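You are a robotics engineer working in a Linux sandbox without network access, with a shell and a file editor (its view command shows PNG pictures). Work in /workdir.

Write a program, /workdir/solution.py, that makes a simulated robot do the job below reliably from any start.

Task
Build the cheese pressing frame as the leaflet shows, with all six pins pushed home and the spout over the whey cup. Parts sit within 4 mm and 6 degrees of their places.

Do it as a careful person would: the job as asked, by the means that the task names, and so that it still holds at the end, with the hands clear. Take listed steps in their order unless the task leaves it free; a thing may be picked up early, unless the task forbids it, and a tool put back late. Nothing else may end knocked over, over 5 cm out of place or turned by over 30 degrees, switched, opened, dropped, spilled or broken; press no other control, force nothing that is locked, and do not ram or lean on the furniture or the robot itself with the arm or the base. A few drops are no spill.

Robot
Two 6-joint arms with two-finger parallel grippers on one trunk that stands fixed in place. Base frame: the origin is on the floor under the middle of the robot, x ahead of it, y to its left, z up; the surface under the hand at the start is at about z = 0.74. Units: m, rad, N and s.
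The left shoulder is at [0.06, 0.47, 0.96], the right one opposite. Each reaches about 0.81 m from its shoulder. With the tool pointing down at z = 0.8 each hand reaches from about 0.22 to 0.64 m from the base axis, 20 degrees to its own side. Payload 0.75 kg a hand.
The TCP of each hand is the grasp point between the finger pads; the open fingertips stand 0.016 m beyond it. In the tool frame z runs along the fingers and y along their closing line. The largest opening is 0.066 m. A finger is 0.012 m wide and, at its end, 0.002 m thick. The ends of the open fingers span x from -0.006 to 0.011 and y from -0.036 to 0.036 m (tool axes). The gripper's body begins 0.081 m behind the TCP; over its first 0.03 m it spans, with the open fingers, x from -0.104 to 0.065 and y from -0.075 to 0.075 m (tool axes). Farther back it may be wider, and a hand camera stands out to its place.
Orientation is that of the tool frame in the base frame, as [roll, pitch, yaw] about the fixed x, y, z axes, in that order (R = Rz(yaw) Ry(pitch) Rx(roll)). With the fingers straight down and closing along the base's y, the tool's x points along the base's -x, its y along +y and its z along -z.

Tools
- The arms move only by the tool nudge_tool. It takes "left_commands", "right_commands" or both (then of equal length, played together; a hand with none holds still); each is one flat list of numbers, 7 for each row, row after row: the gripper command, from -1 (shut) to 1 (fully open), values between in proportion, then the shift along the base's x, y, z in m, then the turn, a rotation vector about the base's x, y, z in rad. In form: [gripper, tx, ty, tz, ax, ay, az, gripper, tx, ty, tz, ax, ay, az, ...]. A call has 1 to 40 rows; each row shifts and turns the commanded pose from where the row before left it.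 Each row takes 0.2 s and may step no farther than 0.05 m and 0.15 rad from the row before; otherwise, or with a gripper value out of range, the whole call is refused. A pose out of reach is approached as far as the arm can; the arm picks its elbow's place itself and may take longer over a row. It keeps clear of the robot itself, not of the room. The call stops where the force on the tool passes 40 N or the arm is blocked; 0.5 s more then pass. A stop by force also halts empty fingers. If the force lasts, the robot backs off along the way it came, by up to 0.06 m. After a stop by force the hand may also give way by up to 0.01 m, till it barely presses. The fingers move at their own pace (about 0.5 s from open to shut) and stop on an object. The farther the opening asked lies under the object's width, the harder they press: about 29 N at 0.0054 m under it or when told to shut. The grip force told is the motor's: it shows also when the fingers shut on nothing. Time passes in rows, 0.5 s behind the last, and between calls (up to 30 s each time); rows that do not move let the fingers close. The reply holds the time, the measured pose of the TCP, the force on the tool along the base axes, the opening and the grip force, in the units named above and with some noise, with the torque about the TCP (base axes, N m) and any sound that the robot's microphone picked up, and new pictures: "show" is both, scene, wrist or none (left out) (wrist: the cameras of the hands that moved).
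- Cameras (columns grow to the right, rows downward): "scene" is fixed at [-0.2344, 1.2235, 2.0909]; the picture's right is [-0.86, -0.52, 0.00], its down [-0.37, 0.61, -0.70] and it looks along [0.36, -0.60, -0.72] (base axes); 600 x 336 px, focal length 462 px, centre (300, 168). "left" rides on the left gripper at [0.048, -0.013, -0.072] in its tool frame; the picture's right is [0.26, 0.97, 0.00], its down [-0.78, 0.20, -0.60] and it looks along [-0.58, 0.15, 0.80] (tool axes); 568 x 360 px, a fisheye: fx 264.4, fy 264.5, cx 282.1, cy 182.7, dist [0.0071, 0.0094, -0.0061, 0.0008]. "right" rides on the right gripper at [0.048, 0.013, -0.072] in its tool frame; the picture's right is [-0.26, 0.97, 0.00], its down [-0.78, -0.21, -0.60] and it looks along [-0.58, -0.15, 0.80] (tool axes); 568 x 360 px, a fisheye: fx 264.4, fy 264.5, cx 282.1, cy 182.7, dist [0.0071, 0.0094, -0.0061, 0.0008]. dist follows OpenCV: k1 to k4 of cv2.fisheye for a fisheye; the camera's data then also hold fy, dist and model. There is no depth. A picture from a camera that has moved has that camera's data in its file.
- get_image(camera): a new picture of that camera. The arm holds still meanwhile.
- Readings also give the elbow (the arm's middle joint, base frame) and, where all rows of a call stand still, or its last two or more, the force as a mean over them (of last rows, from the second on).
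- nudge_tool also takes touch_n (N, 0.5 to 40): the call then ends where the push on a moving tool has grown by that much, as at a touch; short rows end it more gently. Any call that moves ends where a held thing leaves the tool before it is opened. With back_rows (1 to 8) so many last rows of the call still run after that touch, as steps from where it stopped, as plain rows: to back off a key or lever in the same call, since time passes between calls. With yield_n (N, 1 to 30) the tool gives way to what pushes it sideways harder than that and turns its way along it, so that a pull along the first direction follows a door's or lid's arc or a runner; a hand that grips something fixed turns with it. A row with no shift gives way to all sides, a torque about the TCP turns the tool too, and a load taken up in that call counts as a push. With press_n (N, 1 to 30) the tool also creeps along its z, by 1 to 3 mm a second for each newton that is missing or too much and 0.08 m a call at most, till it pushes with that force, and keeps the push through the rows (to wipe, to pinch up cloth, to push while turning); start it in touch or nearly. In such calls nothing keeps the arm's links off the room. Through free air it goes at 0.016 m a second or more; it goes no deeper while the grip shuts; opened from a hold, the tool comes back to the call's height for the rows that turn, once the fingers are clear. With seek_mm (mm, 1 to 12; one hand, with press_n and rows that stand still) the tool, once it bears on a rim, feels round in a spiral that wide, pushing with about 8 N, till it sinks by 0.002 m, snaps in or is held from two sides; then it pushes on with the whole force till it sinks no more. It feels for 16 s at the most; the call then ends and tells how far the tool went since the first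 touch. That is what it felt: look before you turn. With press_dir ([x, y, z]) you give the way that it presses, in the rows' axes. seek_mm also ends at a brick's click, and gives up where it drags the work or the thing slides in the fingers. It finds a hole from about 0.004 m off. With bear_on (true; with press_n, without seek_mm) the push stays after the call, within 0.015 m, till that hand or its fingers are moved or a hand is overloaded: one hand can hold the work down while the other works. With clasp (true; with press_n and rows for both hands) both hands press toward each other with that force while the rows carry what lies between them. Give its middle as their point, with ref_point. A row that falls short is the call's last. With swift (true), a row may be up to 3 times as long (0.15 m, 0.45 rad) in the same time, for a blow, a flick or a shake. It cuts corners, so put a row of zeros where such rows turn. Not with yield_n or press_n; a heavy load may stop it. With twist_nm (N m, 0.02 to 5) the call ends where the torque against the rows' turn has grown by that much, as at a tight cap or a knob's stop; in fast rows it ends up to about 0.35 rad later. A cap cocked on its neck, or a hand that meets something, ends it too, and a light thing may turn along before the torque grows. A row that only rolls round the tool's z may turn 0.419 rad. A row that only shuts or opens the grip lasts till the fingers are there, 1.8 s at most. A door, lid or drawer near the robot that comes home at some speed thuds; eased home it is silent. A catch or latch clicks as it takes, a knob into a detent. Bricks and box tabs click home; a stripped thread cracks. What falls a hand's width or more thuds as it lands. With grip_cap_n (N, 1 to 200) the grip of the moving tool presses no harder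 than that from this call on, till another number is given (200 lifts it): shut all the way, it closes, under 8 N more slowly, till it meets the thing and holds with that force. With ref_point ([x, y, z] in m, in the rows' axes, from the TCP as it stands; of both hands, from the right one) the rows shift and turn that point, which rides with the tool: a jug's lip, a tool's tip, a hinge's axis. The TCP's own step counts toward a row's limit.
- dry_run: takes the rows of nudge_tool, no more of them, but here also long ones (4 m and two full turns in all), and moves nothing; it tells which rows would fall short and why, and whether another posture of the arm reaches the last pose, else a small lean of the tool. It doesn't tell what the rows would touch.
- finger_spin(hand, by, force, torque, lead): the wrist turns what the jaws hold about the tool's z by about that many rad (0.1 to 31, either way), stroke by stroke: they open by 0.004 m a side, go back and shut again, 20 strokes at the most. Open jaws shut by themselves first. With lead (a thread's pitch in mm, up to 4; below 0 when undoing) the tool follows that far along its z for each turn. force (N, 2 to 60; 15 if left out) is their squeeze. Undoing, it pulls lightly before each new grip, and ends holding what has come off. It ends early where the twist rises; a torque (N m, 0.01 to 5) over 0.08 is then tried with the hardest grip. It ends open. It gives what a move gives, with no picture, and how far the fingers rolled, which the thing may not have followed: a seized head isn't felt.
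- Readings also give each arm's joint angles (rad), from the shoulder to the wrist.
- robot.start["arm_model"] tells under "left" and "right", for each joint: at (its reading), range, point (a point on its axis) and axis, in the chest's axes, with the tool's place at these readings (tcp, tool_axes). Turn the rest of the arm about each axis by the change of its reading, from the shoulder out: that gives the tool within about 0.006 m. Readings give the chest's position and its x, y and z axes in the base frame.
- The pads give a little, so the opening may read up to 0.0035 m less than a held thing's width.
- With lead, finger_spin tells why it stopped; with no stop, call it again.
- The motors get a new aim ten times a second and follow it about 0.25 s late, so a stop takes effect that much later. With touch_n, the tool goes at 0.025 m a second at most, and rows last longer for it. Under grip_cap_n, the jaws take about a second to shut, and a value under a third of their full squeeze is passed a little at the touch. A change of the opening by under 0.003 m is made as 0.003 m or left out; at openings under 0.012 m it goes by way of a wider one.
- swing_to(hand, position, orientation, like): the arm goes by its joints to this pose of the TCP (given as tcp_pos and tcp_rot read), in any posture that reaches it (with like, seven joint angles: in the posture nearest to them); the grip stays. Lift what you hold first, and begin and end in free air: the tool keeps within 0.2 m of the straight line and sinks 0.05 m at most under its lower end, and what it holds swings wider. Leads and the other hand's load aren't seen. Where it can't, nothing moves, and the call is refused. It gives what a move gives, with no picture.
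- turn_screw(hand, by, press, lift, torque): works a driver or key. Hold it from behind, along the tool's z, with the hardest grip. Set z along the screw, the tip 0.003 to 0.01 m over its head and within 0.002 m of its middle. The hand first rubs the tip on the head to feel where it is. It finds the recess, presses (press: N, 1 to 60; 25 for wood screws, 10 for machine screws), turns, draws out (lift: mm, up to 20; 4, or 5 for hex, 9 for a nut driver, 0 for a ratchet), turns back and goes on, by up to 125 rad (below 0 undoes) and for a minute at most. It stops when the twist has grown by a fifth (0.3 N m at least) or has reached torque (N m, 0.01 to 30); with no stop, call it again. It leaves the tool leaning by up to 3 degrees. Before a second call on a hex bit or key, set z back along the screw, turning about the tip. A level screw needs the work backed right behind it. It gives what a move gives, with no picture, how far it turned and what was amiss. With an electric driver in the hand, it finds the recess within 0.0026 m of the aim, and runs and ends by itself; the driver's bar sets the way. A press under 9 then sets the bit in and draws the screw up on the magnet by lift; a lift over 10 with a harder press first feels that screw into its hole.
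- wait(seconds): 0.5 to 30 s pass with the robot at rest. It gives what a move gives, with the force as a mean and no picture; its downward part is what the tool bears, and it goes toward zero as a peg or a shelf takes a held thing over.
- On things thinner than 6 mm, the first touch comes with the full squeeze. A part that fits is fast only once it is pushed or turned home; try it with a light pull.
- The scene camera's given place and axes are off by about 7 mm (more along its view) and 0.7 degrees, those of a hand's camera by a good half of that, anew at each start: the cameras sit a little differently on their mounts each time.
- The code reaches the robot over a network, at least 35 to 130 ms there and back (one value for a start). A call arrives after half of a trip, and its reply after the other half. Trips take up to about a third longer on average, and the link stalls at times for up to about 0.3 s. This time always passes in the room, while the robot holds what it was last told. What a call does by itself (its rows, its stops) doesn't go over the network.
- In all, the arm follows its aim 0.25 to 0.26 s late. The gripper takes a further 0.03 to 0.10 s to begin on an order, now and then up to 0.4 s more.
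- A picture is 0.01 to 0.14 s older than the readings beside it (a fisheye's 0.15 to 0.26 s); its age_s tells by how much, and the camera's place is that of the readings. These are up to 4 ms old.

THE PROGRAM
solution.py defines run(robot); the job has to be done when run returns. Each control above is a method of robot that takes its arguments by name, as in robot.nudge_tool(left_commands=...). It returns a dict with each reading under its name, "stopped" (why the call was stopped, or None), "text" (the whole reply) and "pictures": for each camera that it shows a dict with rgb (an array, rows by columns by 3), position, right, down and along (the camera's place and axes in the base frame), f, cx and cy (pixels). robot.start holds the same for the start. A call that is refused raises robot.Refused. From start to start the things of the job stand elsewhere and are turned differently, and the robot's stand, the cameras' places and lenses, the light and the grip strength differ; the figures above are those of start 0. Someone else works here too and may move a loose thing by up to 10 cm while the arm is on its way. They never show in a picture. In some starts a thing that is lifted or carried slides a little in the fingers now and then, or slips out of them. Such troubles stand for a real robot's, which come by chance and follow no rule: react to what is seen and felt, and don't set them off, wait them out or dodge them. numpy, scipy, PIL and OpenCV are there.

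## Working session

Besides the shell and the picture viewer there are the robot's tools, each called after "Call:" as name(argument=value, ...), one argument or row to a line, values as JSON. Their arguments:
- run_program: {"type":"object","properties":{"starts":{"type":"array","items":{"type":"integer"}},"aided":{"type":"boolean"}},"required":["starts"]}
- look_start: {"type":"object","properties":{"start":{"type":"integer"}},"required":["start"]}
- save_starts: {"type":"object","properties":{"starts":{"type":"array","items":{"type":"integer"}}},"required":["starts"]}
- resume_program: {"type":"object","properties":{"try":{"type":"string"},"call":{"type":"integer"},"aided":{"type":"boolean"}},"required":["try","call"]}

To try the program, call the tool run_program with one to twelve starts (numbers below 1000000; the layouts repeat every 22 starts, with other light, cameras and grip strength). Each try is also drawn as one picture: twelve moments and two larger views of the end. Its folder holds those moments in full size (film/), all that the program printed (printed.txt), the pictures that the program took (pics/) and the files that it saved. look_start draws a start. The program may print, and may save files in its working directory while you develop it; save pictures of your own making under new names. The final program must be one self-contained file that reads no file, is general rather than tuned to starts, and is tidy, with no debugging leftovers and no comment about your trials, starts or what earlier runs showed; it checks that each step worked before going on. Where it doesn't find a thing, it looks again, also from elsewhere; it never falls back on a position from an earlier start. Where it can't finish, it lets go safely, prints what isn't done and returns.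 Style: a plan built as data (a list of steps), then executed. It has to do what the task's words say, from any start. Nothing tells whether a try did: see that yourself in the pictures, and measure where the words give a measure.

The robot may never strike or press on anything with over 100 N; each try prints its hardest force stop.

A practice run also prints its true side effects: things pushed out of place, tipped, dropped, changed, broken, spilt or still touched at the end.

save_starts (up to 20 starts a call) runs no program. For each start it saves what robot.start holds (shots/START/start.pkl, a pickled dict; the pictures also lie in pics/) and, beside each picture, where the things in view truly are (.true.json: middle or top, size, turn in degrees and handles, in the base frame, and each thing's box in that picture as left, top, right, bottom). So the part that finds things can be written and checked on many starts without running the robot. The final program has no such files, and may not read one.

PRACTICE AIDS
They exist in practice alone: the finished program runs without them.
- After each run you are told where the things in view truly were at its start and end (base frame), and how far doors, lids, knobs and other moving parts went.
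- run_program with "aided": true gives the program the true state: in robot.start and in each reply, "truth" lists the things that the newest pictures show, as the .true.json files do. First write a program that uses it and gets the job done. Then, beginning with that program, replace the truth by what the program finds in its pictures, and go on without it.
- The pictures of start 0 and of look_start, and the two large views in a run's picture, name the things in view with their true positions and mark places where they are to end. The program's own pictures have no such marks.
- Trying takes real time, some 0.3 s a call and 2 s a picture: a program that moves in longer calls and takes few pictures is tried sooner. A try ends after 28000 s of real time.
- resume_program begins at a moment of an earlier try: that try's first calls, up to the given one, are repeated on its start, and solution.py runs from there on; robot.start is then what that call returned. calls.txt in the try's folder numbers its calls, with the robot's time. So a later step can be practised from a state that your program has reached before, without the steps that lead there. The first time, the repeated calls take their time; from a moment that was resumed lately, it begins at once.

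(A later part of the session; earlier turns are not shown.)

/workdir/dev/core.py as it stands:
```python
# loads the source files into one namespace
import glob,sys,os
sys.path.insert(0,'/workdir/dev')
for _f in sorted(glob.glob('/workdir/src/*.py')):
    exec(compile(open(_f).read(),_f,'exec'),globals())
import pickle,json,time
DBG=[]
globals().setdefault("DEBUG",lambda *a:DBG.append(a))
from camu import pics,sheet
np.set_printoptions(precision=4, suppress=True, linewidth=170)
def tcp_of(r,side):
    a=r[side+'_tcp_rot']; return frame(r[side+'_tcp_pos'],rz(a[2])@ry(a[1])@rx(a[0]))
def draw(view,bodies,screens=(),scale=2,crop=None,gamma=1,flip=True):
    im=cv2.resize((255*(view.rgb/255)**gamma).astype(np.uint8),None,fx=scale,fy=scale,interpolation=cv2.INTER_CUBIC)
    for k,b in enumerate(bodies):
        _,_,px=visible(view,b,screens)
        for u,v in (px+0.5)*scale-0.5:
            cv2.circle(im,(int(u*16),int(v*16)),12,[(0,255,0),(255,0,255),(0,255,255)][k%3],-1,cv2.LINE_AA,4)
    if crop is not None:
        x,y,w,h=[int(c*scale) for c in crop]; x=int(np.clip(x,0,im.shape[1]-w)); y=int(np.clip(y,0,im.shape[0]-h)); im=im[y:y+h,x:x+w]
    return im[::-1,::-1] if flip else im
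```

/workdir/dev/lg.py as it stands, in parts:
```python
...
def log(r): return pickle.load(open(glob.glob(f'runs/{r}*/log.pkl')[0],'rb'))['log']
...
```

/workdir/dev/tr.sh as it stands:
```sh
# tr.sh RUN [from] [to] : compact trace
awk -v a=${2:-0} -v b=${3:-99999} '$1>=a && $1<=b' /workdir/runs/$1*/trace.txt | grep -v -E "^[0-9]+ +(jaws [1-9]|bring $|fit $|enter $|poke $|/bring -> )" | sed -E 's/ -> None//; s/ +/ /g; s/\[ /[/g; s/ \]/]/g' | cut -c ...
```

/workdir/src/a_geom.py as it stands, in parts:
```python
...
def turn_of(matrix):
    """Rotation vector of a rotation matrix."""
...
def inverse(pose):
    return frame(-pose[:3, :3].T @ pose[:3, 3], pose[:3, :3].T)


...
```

View /workdir/runs/038_start47/film.png

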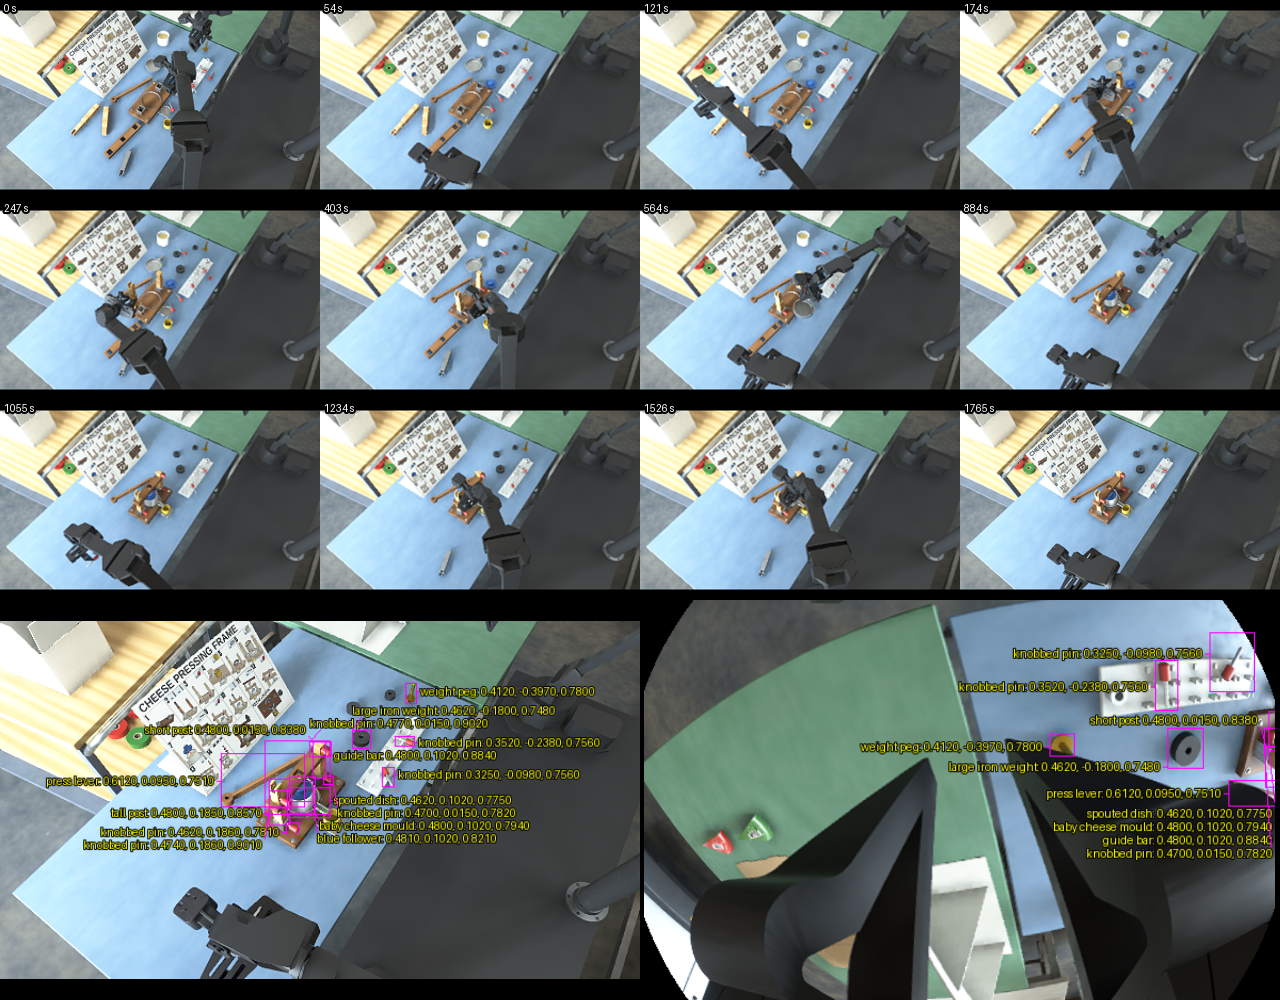

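```bash
cd /workdir; cat > dev/pins.py <<'E'
# pins.py RUN : believed stand-out of the fitted pins over time, and the posts' tilt
from lg import *
L=log(sys.argv[1]); rows={}
for e in L:
    if e['kind']=='snap':
        d={k:p for k,p,s,h in e['things'] if not h}
        if 'base' not in d: continue
        B=inverse(d['base'])
        for k,p,s,h in e['things']:
            q=(B@p)[:3,3]*1e3
            if k=='pin' and s and not h and q[2]>35 and abs(q[1])<100:
                rows.setdefault((int(round(q[1]/85)),int(round(q[2]/20))*20),[]).append(f"{e['call']}:{q[0]:.1f}")
            if k=='tall post' and s and not h and q[2]>15 and abs(q[1])<100 and p[2,2]>0.9: rows.setdefault('tall tilt',[]).append(f"{e['call']}:{np.degrees(turn_of((B@p)[:3,:3])[1]):.1f}")
for k,v in rows.items(): print(k,' '.join(v[::max(1,len(v)//16)]))
E
python dev/pins.py 038; bash dev/tr.sh 038 524 610 | grep -v "glide\|steer\|jaws\|travel" | cut -c1-120; grep review runs/038*/trace.txt | tail -16 | cut -c1-90
```

```text
tall tilt 122:-0.1 201:0.3 327:0.1 414:-0.1 478:0.0 560:-0.3 594:-0.4 631:-0.7 660:-0.9 687:-0.8 719:-0.9 756:-1.1 786:-1.1 815:-1.2 844:-1.1 883:-1.1 911:-1.2
(-1, 40) 159:-18.4 162:-18.2 168:-18.0 171:-17.9 228:-17.7 241:-17.5 243:-17.7 252:-17.6 276:-17.7 282:-17.7 433:-17.5 435:-17.6 504:-18.5 507:-18.6 514:-18.8 541:-18.8 543:-18.8
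(1, 40) 198:-18.8 201:-18.7 206:-19.0 209:-19.4 224:-18.2 228:-18.6 231:-18.6 238:-18.7 241:-18.2 243:-18.3 252:-18.3 282:-18.4 295:-18.2 297:-18.2 327:-17.8 329:-17.8 341:-17.8 371:-17.8 433:-17.7 435:-17.7 459:-17.7 462:-17.7 468:-17.7 478:-17.8 481:-17.8 484:-17.8 490:-17.8 500:-17.8 541:-17.8 543:-17.9
(-1, 160) 453:-16.4 478:-16.7 500:-14.9 560:-13.5 585:-13.2 613:-12.8 639:-12.6 665:-12.7 690:-12.7 729:-12.7 756:-13.0 767:-13.0 791:-13.0 815:-12.9 836:-12.8 861:-12.9 888:-13.0
(1, 160) 560:-15.8 585:-19.9 610:-15.1 634:-15.2 657:-15.1 668:-15.9 690:-15.4 713:-20.2 737:-16.3 761:-16.5 786:-16.4 810:-17.1 833:-15.6 844:-16.8 880:-15.7 891:-16.4
524 look l 1 dtool [0.4 0. 0.3]
524 ==== STEP left bar pin call 524
524 next_move pin -> move pin 0.2 
524 take pin left c0.0+0.0 w16 gap36 z[50 0 -87] x[-87 0 -50] at[-16 0 12] True
528 look l 2 dtool [1.2 0.7 -0.1]
531 look l 2 dtool [0.9 0.4 -0.3]
538 look l 1 held:True dtool [0.5 -0.2 0.4] dheld [-0.3 -0. 0.6 0.3 0.1 0.5]
541 look l 13 held:True dtool [0.1 0.9 0.6] dheld [0.2 -0.2 -0.4 0.2 0. 0.4]
543 look l 12 held:True dtool [0.5 0.5 -0.3] dheld [0.1 -0. -0.1 0. 0.1 0.]
547 push 0.4N err[0.4 -0.6 0.7 -0.1 -0. -0.2]
548 push 0.4N err[-0.5 0.4 0.3 0.1 -0. -0.2]
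548 slide 25.0m -> 25.5m 
549 push 0.4N err[0.3 -0.4 0.1 -0.1 0. -0.1]
550 push 0.4N err[-0.1 -0.1 0.2 0. -0. -0.2]
551 push 0.4N err[-0.1 0.4 -0.3 -0.1 0. -0.1]
552 push 4.0N err[-0.5 0.5 0.2 -0.2 0.1 -0.1]
553 push 4.2N err[-1.2 0.1 0.1 -0.2 0.2 -0.]
554 push 7.8N err[-1.3 -0.7 0.1 -0.3 0.1 -0.]
555 push 11.0N err[-0.7 -1.6 0.4 -0.4 -0. -0.2]
556 push 11.0N err[-1.4 -1.7 0.3 -0.4 0. -0.2]
556 slide -9.0m -> -1.8m 
560 look l 11 dtool [-0.2 0.2 0.6]
560 review -> False off[-5. -0.1 0.2] rot[-0. -1.6 -0.7] h5.0
560 /fit !! Setback('the pin is not in its place')
560 ==== STEP left bar pin call 560
560 next_move pin -> move pin 0.1 
560 take pin left c0.0+0.0 w16 gap36 z[50 0 -87] x[-87 0 -50] at[-16 0 12] False
563 look l 11 dtool [0.2 0.4 -0.]
566 look l 9 dtool [0.7 0.5 -0.3]
572 look l 9 held:True dtool [0.5 0.2 0.1] dheld [0.2 0. 0. -0.4 2. -0.7]
573 push 4.0N err[-2.9 -0.7 1. 0.1 0.2 0.4]
574 push 5.4N err[-0.6 -1.3 0.7 -0.2 -0.4 0.4]
575 push 5.7N err[-2. -1.6 0.8 -0. -0.4 -0.]
576 push 10.0N err[-0.9 -2.2 0.9 -0.4 -0.3 0.2]
577 push 10.4N err[-1. -2.4 1.4 -0.4 -0.4 0.2]
578 push 11.0N err[-1.3 -2.5 1.2 -0.5 -0.2 0.2]
578 slide -9.0m -> -0.7m 
582 look l 11 dtool [0.1 0.2 0.4]
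582 review -> False off[-7.8 -0.1 0.] rot[-0. -1.8 0.6] h7.8
582 /fit !! Setback('the pin is not in its place')
582 ==== STEP left bar pin call 582
582 next_move pin -> move pin 0.1 
582 take pin left c0.0+0.0 w16 gap36 z[50 0 -87] x[-87 0 -50] at[-16 0 12] False
585 look l 11 dtool [0.2 0.3 0.1]
588 look l 10 dtool [0.2 0.2 -0.]
594 look l 9 held:True dtool [0.5 0.4 -0.4] dheld [0. -0.1 -0.3 -0.1 -1.5 -0.1]
595 push 0.4N err[-0.2 -0.6 1. 0.2 -0.1 -0.3]
596 push 4.0N err[-1.5 -1.2 1.4 -0.5 0.2 0.3]
597 push 4.7N err[-1.3 -1.8 1.5 -0.5 -0.1 0.1]
598 push 8.5N err[-1.3 -2.5 1.3 -0.4 0.2 0.1]
599 push 11.0N err[0.3 -2.9 1.2 -0.9 -0.2 -0.]
600 push 10.8N err[-1.2 -2.6 1.1 -0.5 -0. -0.]
601 push 11.0N err[-1.4 -2.8 1.1 -0.5 -0. -0.1]
601 slide -9.0m -> -2.4m 
605 look l 10 dtool [0. 0. 0.3]
608 look l 10 dtool [-0.3 0.4 0.3]
610 look l 9 dtool [0.1 0.1 0.1]
610 review -> False off[-4.3 0.2 -0.3] rot[-0. -1.7 -0.8] h4.3
610 /fit !! Setback('the pin is not in its place')
610 ==== STEP left bar pin call 610
610 next_move pin -> move pin 0.1 
610 take pin left c0.0+0.0 w16 gap36 z[50 0 -87] x[-87 0 -50] at[-16 0 12] False
500  review  -> True off[-2.3 -0.1  0. ] rot[-0.  -0.2  0.4] h2.3
560  review  -> False off[-5.  -0.1  0.2] rot[-0.  -1.6 -0.7] h5.0
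582  review  -> False off[-7.8 -0.1  0. ] rot[-0.  -1.8  0.6] h7.8
610  review  -> False off[-4.3  0.2 -0.3] rot[-0.  -1.7 -0.8] h4.3
636  review  -> False off[-3.5  0.4 -0.3] rot[-0.  -1.2  0.1] h3.5
662  review  -> False off[-3.6 -0.2 -0.2] rot[-0.1 -1.7  0.8] h3.6
687  review  -> False off[-4.1  0.3 -0.1] rot[-0.  -1.5 -0.4] h4.2
707  review  -> False off[-7.2  0.2  0. ] rot[-0.  -1.8 -0.3] h7.2
734  review  -> False off[-5.2  0.2 -0.2] rot[-0.1 -1.9  0.3] h5.2
761  review  -> False off[-5.8  0.3 -0.1] rot[-0.  -2.  -0.8] h5.8
788  review  -> False off[-5.4  0.4 -0. ] rot[-0.  -1.9  0. ] h5.4
813  review  -> False off[-6.6  0.1  0.2] rot[-0.  -1.8 -0.5] h6.6
838  review  -> False off[-4.7  0.3 -0. ] rot[-0.  -2.  -1.4] h4.8
858  review  -> False off[-6.9  0.3 -0. ] rot[-0.  -1.3 -0.6] h6.9
885  review  -> False off[-4.7  0.4 -0.2] rot[-0.  -1.3  0.3] h4.8
911  review  -> False off[-5.6  0.3 -0.1] rot[-0.  -1.9 -0.4] h5.7
```

```bash
cd /workdir; cat > dev/tcp.py <<'E'
# tcp.py RUN side a b : read tcp position per call, relative to the first
from lg import *
L=log(sys.argv[1]); s=sys.argv[2]; a,b=map(int,sys.argv[3:5]); p0=None
np.set_printoptions(precision=1,suppress=True)
for e in L:
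    if e['kind']=='nudge_tool' and a<=e['call']<=b and s+'_commands' in e['kw']:
        p=np.array(e['r'][s+'_tcp_pos']); p0=p if p0 is None else p0; c=np.reshape(e['kw'][s+'_commands'],(-1,7))
        print(e['call'],len(c),'cmd',c[:,1:4].sum(0)*1e3,'pos',(p-p0)*1e3,'gap',round(e['r'][s+'_finger_gap']*1e3,1),'F',np.array(e['r'][s+'_wrist_force']))
E
python dev/tcp.py 038 left 570 582; python dev/tcp.py 038 left 552 560;  python dev/lg.py 038 572 582 585 707 f=tall_post:-15,0,142 w=160,120 s=2.6 c=2
```

```text
570 3 cmd [0. 0. 0.] pos [0. 0. 0.] gap 14.6 F [-3.8  3.1  0.8]
571 3 cmd [0. 0. 0.] pos [ 0.2 -0.1 -0.1] gap 14.6 F [-3.   3.1  0.8]
573 3 cmd [17.8  7.7  2.1] pos [ 6.  -0.8  0.7] gap 14.6 F [-19.8   8.7   7.3]
574 3 cmd [-0.8  4.7 -2.2] pos [ 6.8 -1.7  0.4] gap 14.6 F [-12.8  -0.2   9.3]
575 3 cmd [ 4.5 -2.   3.4] pos [ 6.9 -2.   0.4] gap 14.6 F [-18.1   6.6   6.5]
576 3 cmd [8.5 8.9 2.7] pos [ 7.5 -2.4  0.8] gap 14.6 F [-21.3   5.4   5. ]
577 3 cmd [1.5 0.8 0.2] pos [ 8.3 -2.6  1. ] gap 14.6 F [-22.8   7.2   4.7]
578 3 cmd [1.8 1.2 0.4] pos [ 8.5 -2.7  1. ] gap 14.6 F [-23.9   6.3   4. ]
579 2 cmd [-25.9 -23.8  -0.5] pos [ 7.4 -3.2  1.3] gap 14.6 F [-1.4  0.  -0.8]
580 3 cmd [0. 0. 0.] pos [ 8.  -4.   1.7] gap 23.7 F [ 0.9 -1.2  0.1]
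581 13 cmd [-35.8   1.4  55.1] pos [-24.   -1.   52.8] gap 23.7 F [ 3.4 -3.1 -1.9]
552 3 cmd [10.   6.4  2.3] pos [0. 0. 0.] gap 14.6 F [-10.5   4.    1.4]
553 3 cmd [ 0.9 -0.8  0.4] pos [ 0.2 -0.5 -0.1] gap 14.6 F [-13.8   6.6   1.8]
554 3 cmd [8.3 7.5 2.3] pos [ 0.6 -1.1 -0.4] gap 14.6 F [-19.6   4.3   1.9]
555 3 cmd [7.3 6.8 2.1] pos [ 1.2 -1.7  0. ] gap 14.6 F [-23.7   4.    3.7]
556 3 cmd [0.8 0.  0. ] pos [ 1.4 -2.   0. ] gap 14.6 F [-26.6   6.1   3.2]
557 2 cmd [-26.6 -22.9  -1.6] pos [ 0.4 -2.2 -0.3] gap 14.6 F [-1.5  1.1 -0.2]
558 3 cmd [0. 0. 0.] pos [ 0.8 -2.7  0. ] gap 24.4 F [ 1.2 -1.6 -1.7]
559 12 cmd [-31.5  -0.9  60.2] pos [-28.4  -2.5  54.6] gap 24.4 F [ 1.7 -2.6 -3.2]
```

View /workdir/v/a.png

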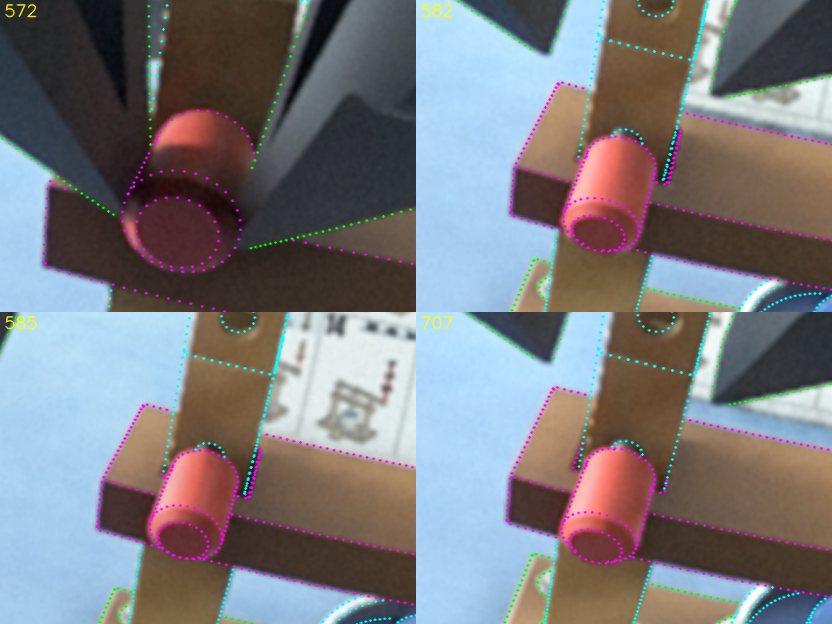

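```bash
cd /workdir; bash dev/tr.sh 037 211 222 | cut -c1-150; bash dev/tr.sh 037 358 392 | cut -c1-150;  bash dev/tr.sh 037 502 520 | cut -c1-150
```

```text
211 look l 7 dtool [0.1 0.5 -0.7]
211 review -> True off[-0.5 -0.3 2.4] rot[0.9 -0.7 -0.] h2.4
211 ==== STEP dish call 211
211 next_move dish -> move dish 3.4 via [29.2 13.8 74.] 
211 take dish right c0.0+0.6 w4 gap24 z[19 -32 -93] x[-46 80 -37] at[-43 -23 27] True
214 travel_to err[-0.6 -0.6 0.9 0. 0.1 -0.2]
216 look r 1 dtool [-0.1 0.5 0.1]
218 glide err[0.3 -2. 0.3 0. 0.1 0.3]
219 look r 1 dtool [-0.4 0.3 -0.8]
219 /take !! Setback('the dish does not show')
219 ==== STEP dish call 219
222 look r 7 NEW dish dtool [-0.2 0.6 0.5]
222 next_move dish -> move dish 3.6 via [29. 11.7 74.] 
222 take dish right c0.0+0.7 w4 gap24 z[25 -43 -87] x[-43 75 -50] at[-44 -21 27] True
358 look l 13 dtool [0.3 -0.2 0.2]
358 review -> True off[-0.4 -0.4 1.8] rot[-0.2 0.1 -0.] h1.8
358 ==== STEP guide bar call 358
358 next_move guide bar -> move guide bar 0.0 
358 take guide bar left c0.0+0.0 w38 gap58 z[0 21 -98] x[0 98 21] at[0 -5 18] True
360 travel_to err[-0.5 -0.2 -0.5 0. -0.2 0.]
362 look l 5 dtool [0.9 0.7 -0.9]
364 glide err[-0.1 -1.2 -0.4 -0. 0.3 -0.2]
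365 look l 2 dtool [0.5 0.1 -0.7]
366 glide err[-1.1 1.4 -0.1 0.2 -0.1 0.1]
367 steer err[0.1 -0.2 1. 0.3 0.4 0.1]
368 steer err[1.2 -1.4 -0.3 0.3 0.4 0.1]
369 jaws 0.0m 37.1
370 jaws 0.0m 37.1
371 glide err[3.3 -0.9 1.1 -0.1 -0.3 -0.1]
372 look l 2 held:True dtool [0.3 0.3 -0.2] dheld [-0.3 0.3 -0.3 -0.6 -0.1 -0.]
374 travel_to err[0.5 1.6 -0.2 0.2 0.1 -0.2]
375 look l 11 held:True dtool [0.3 0.4 0.] dheld [-0. 0. 4.7 0.1 -0.2 0.]
376 glide err[0.7 -0.7 1.8 -0. -0.4 0.3]
377 look l 11 held:True dtool [0.3 0.2 -0.1] dheld [0. 0. 0. 0. 0. 0.]
378 steer err[-0.9 0.3 0.1 -0.1 -0.6 0.3]
379 steer err[-0.2 1. -0.8 -0.3 -0.7 0.5]
380 steer err[0.2 -0. 2.2 -0.5 -1.2 0.5]
381 push 0.4N err[-0. -1.2 0.6 -0.5 0. -0.]
381 slide 71.8m -> 72.5m 
382 push 0.4N err[0.2 -1. 3.4 -0.5 -0.2 -0.]
383 push 2.6N err[0.3 -1.2 1.6 -0.6 -0.2 -0.]
384 push 5.1N err[0.5 -0.9 1.2 -0.3 0.1 0.1]
385 push 7.0N err[-1. -0. 1.4 -0.3 0.1 0.2]
385 slide 60.0m -> 63.4m 
387 glide !! Setback('the left arm was held up')
387 /enter !! Setback('the left arm was held up')
387 /fit !! Setback('the left arm was held up')
388 jaws 0.0m 37.1
388 ==== STEP guide bar call 388
388 next_move guide bar -> move guide bar 0.0 
389 push 0.4N err[-0.2 -2.3 3.2 -0.8 -0.2 0.1]
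390 push 1.6N err[0.1 -1.8 1.1 -0.5 -0.1 0.]
391 push 3.6N err[-1.7 0. -2.4 -0.1 0.4 -0.]
392 push 2.1N err[-0.2 -0.2 -1.9 0.2 0.3 -0.2]
392 slide 60.0m -> 58.1m 
502 look l 14 dtool [-0.5 0. 0.]
502 review -> True off[-3.1 0.1 -0.] rot[0. -1.5 -1.8] h3.2
502 ==== STEP left bar pin call 502
502 next_move pin -> move pin 2.0 
502 take pin left c0.0+0.4 w16 gap36 z[-21 0 -98] x[-98 0 21] at[-8 0 10] True
504 travel_to err[1.1 -0.7 0.7 0. 0.1 0.4]
505 look l 8 -pin dtool [-0.6 0.5 0.1]
507 glide err[-0.1 2.3 -0. 0.3 -0.3 -0.]
508 look l 5 -pin dtool [-0.1 0.3 0.4]
509 glide err[1.3 -1.3 0.7 -0.1 0.2 -0.1]
510 steer err[0.1 0.2 -0.4 -0.8 0. -0.1]
511 steer err[-0. 1.1 -0.4 -0.6 0.1 -0.1]
512 jaws 0.0m 14.5
513 jaws 0.0m 14.5
514 glide err[0.9 -2.4 2.6 -0.7 -0.2 0.]
515 look l 3 -pin held:True dtool [-0.4 0.5 -0.6] dheld [-0.2 0.4 -1.7 0.2 -1.5 -0.8]
515 /bring !! Setback('the pin cannot be placed as it is held')
515 /fit !! Setback('the pin cannot be placed as it is held')
516 jaws 0.0m 14.5
516 ==== STEP left bar pin call 516
```

```bash
cd /workdir; python dev/lg.py 037 216 219 375 377 c=2; cat dev/why.py | head -30; python dev/why.py 037 dish 216 219
```

```text
# why.py RUN kind call... : replays track() for the nearest thing of a kind
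from lg import *
import core
np.set_printoptions(precision=1,suppress=True)
L=log(sys.argv[1]); kind=sys.argv[2].replace('_',' '); ims=[]
for c in map(int,sys.argv[3:]):
    shop=belief_at(L,c); b=shop.belief; side=snap(L,c)['side']; shot=Shot(b,side,pic(L,c))
    th=min((t for t in b.things if t.kind==kind),key=lambda t:np.linalg.norm(b.pose(t)[:3,3]-b.limbs[side].tool()[:3,3]))
    for t in sorted(b.things,key=lambda t:-t.shape.ball[1]):
        if t is not th and not t.lost: shot.track(t)
    pose=b.pose(th); shot.refresh(th); prior=b.doubt(b.slopes(th)-b.camera_slopes(side,pose[:3,3])); sc=shot.screens(th)
    for slack in (0,spread(2*MM,3*DEG)):
        f=fit(shot.view,Body(th.shape,pose),prior+slack,sc,b.rng)
        if f is None: print(c,None); continue
        print(c,'agree %.2f weakest %.2f extent %.0f surprise %.1f'%(f.agreement,f.weakest,f.extent,f.step@np.linalg.solve(prior+slack,f.step)),np.round(shot.colouring(KINDS[kind],nudged(pose,f.step),sc),2).tolist(),f.step*[1e3,1e3,1e3,57,57,57],np.sqrt(np.diag(prior))*[1e3,1e3,1e3,57,57,57])
        P=nudged(pose,f.step); px=shot.view.project(carry(P,th.shape.ball[0])); B=[Body(th.shape,P)]
        ims.append(np.ascontiguousarray(draw(shot.view,B,B+sc,scale=1.5,crop=(px[0]-130,px[1]-100,260,200),gamma=0.85)))
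sheet(ims,'v/a.png',min(4,len(ims)),list(range(len(ims))))
216 agree 0.08 weakest 0.02 extent 267 surprise 2.1 [0.74, 0.48, 0.6] [-1.1  1.4 -0.5  0.1  0.1 -0.1] [1.2 1.4 1.  0.4 0.4 1. ]
216 agree 0.08 weakest 0.02 extent 270 surprise 2.2 [0.73, 0.46, 0.58] [-3.   0.4 -1.3  0.5 -1.2 -0.2] [1.2 1.4 1.  0.4 0.4 1. ]
219 agree 0.12 weakest 0.02 extent 234 surprise 12.8 [0.63, 0.49, 0.13] [ 0.1  3.7  2.6  0.4  0.1 -0.7] [1.4 1.5 0.9 0.4 0.5 1.4]
219 agree 0.18 weakest 0.03 extent 242 surprise 17.0 [0.68, 0.46, 0.23] [2.7 7.6 4.6 1.5 3.5 2. ] [1.4 1.5 0.9 0.4 0.5 1.4]
```

View /workdir/v/a.png

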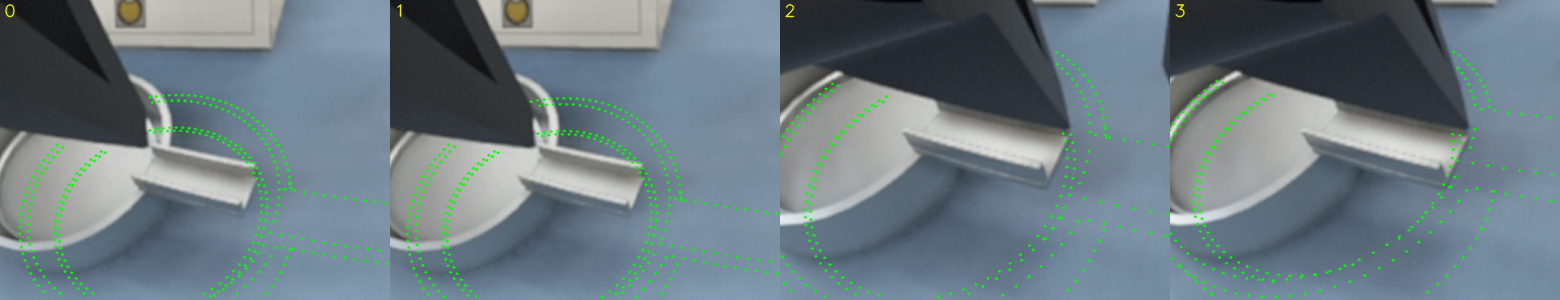

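```bash
cd /workdir; python dev/lg.py 037 372 375 377 c=3 s=0.9; python dev/tcp.py 037 left 380 400
```

```text
380 3 cmd [ 1.3 -1.3 -8. ] pos [0. 0. 0.] gap 37.1 F [ 1.3 -1.7  0.7]
381 3 cmd [ -0.4  -0.2 -19.4] pos [ -0.5  -1.3 -13.4] gap 37.1 F [-1.4  0.2  3.2]
382 3 cmd [ -0.8  -1.1 -11.9] pos [ -0.3  -1.6 -22.2] gap 37.1 F [ 0.6 -0.7  7.2]
383 3 cmd [ 0.7 -0.1  2.5] pos [ -0.4  -1.7 -22.2] gap 37.1 F [-5.2  3.1  1.8]
384 3 cmd [-0.8  0.9 -4. ] pos [ -0.1  -1.3 -22.2] gap 37.1 F [-5.4  4.1  4.5]
385 3 cmd [-1.9  1.7  9.1] pos [ -1.7  -0.3 -22.1] gap 37.1 F [ 7.5 -5.   4.1]
386 5 cmd [  2.   -4.8 -14. ] pos [ -0.3  -4.5 -22.4] gap 37.1 F [ 1.9  0.2 12. ]
387 2 cmd [ 1.2 -1.8 20.8] pos [ -0.3  -4.7 -22.6] gap 37.1 F [ 4.  -2.6 -0.8]
388 3 cmd [0. 0. 0.] pos [ -0.3  -4.6 -22.5] gap 37.1 F [ 4.  -2.6 -0.3]
389 3 cmd [ 1.1  4.8 -9.9] pos [ -1.1  -2.7 -22.6] gap 37.1 F [-6.7  4.4 -0.5]
390 3 cmd [-0.6  0.2 -0.2] pos [ -0.7  -2.2 -22.8] gap 37.1 F [-7.4  3.6 -0.7]
391 3 cmd [-3.2  2.3 -7.8] pos [ -2.5  -0.3 -26.4] gap 37.1 F [ 0.5 -0.4  3.3]
392 3 cmd [ 3.4 -4.   5.3] pos [ -0.9  -0.6 -27.3] gap 37.1 F [-6.   3.8 -2.9]
393 4 cmd [-2.3 -1.8 -7.6] pos [ -0.9  -3.7 -30.4] gap 37.1 F [0.6 0.3 3.9]
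395 2 cmd [-0.1 -1.2 -1.4] pos [ -0.9  -4.  -31.6] gap 37.1 F [-0.9  0.6  2.1]
396 3 cmd [ 1.3 -2.3  4.1] pos [ -1.1  -4.9 -33.3] gap 37.1 F [-7.1  4.6 -2.7]
397 2 cmd [ 0.7 -0.7  3.4] pos [ -0.5  -5.7 -29.6] gap 37.1 F [-7.8  5.3 -2.7]
398 2 cmd [-0.1 -0.6 -0.4] pos [  0.   -6.1 -29.5] gap 37.1 F [-6.9  5.6 -2.6]
399 2 cmd [-1.7  0.4  0.1] pos [ -0.2  -6.  -29.9] gap 37.1 F [ 0.4 -0.5 -1.2]
400 2 cmd [-0.6  0.   0.6] pos [ -1.6  -7.4 -30.1] gap 37.1 F [ 1.1 -0.5 -0.1]
```

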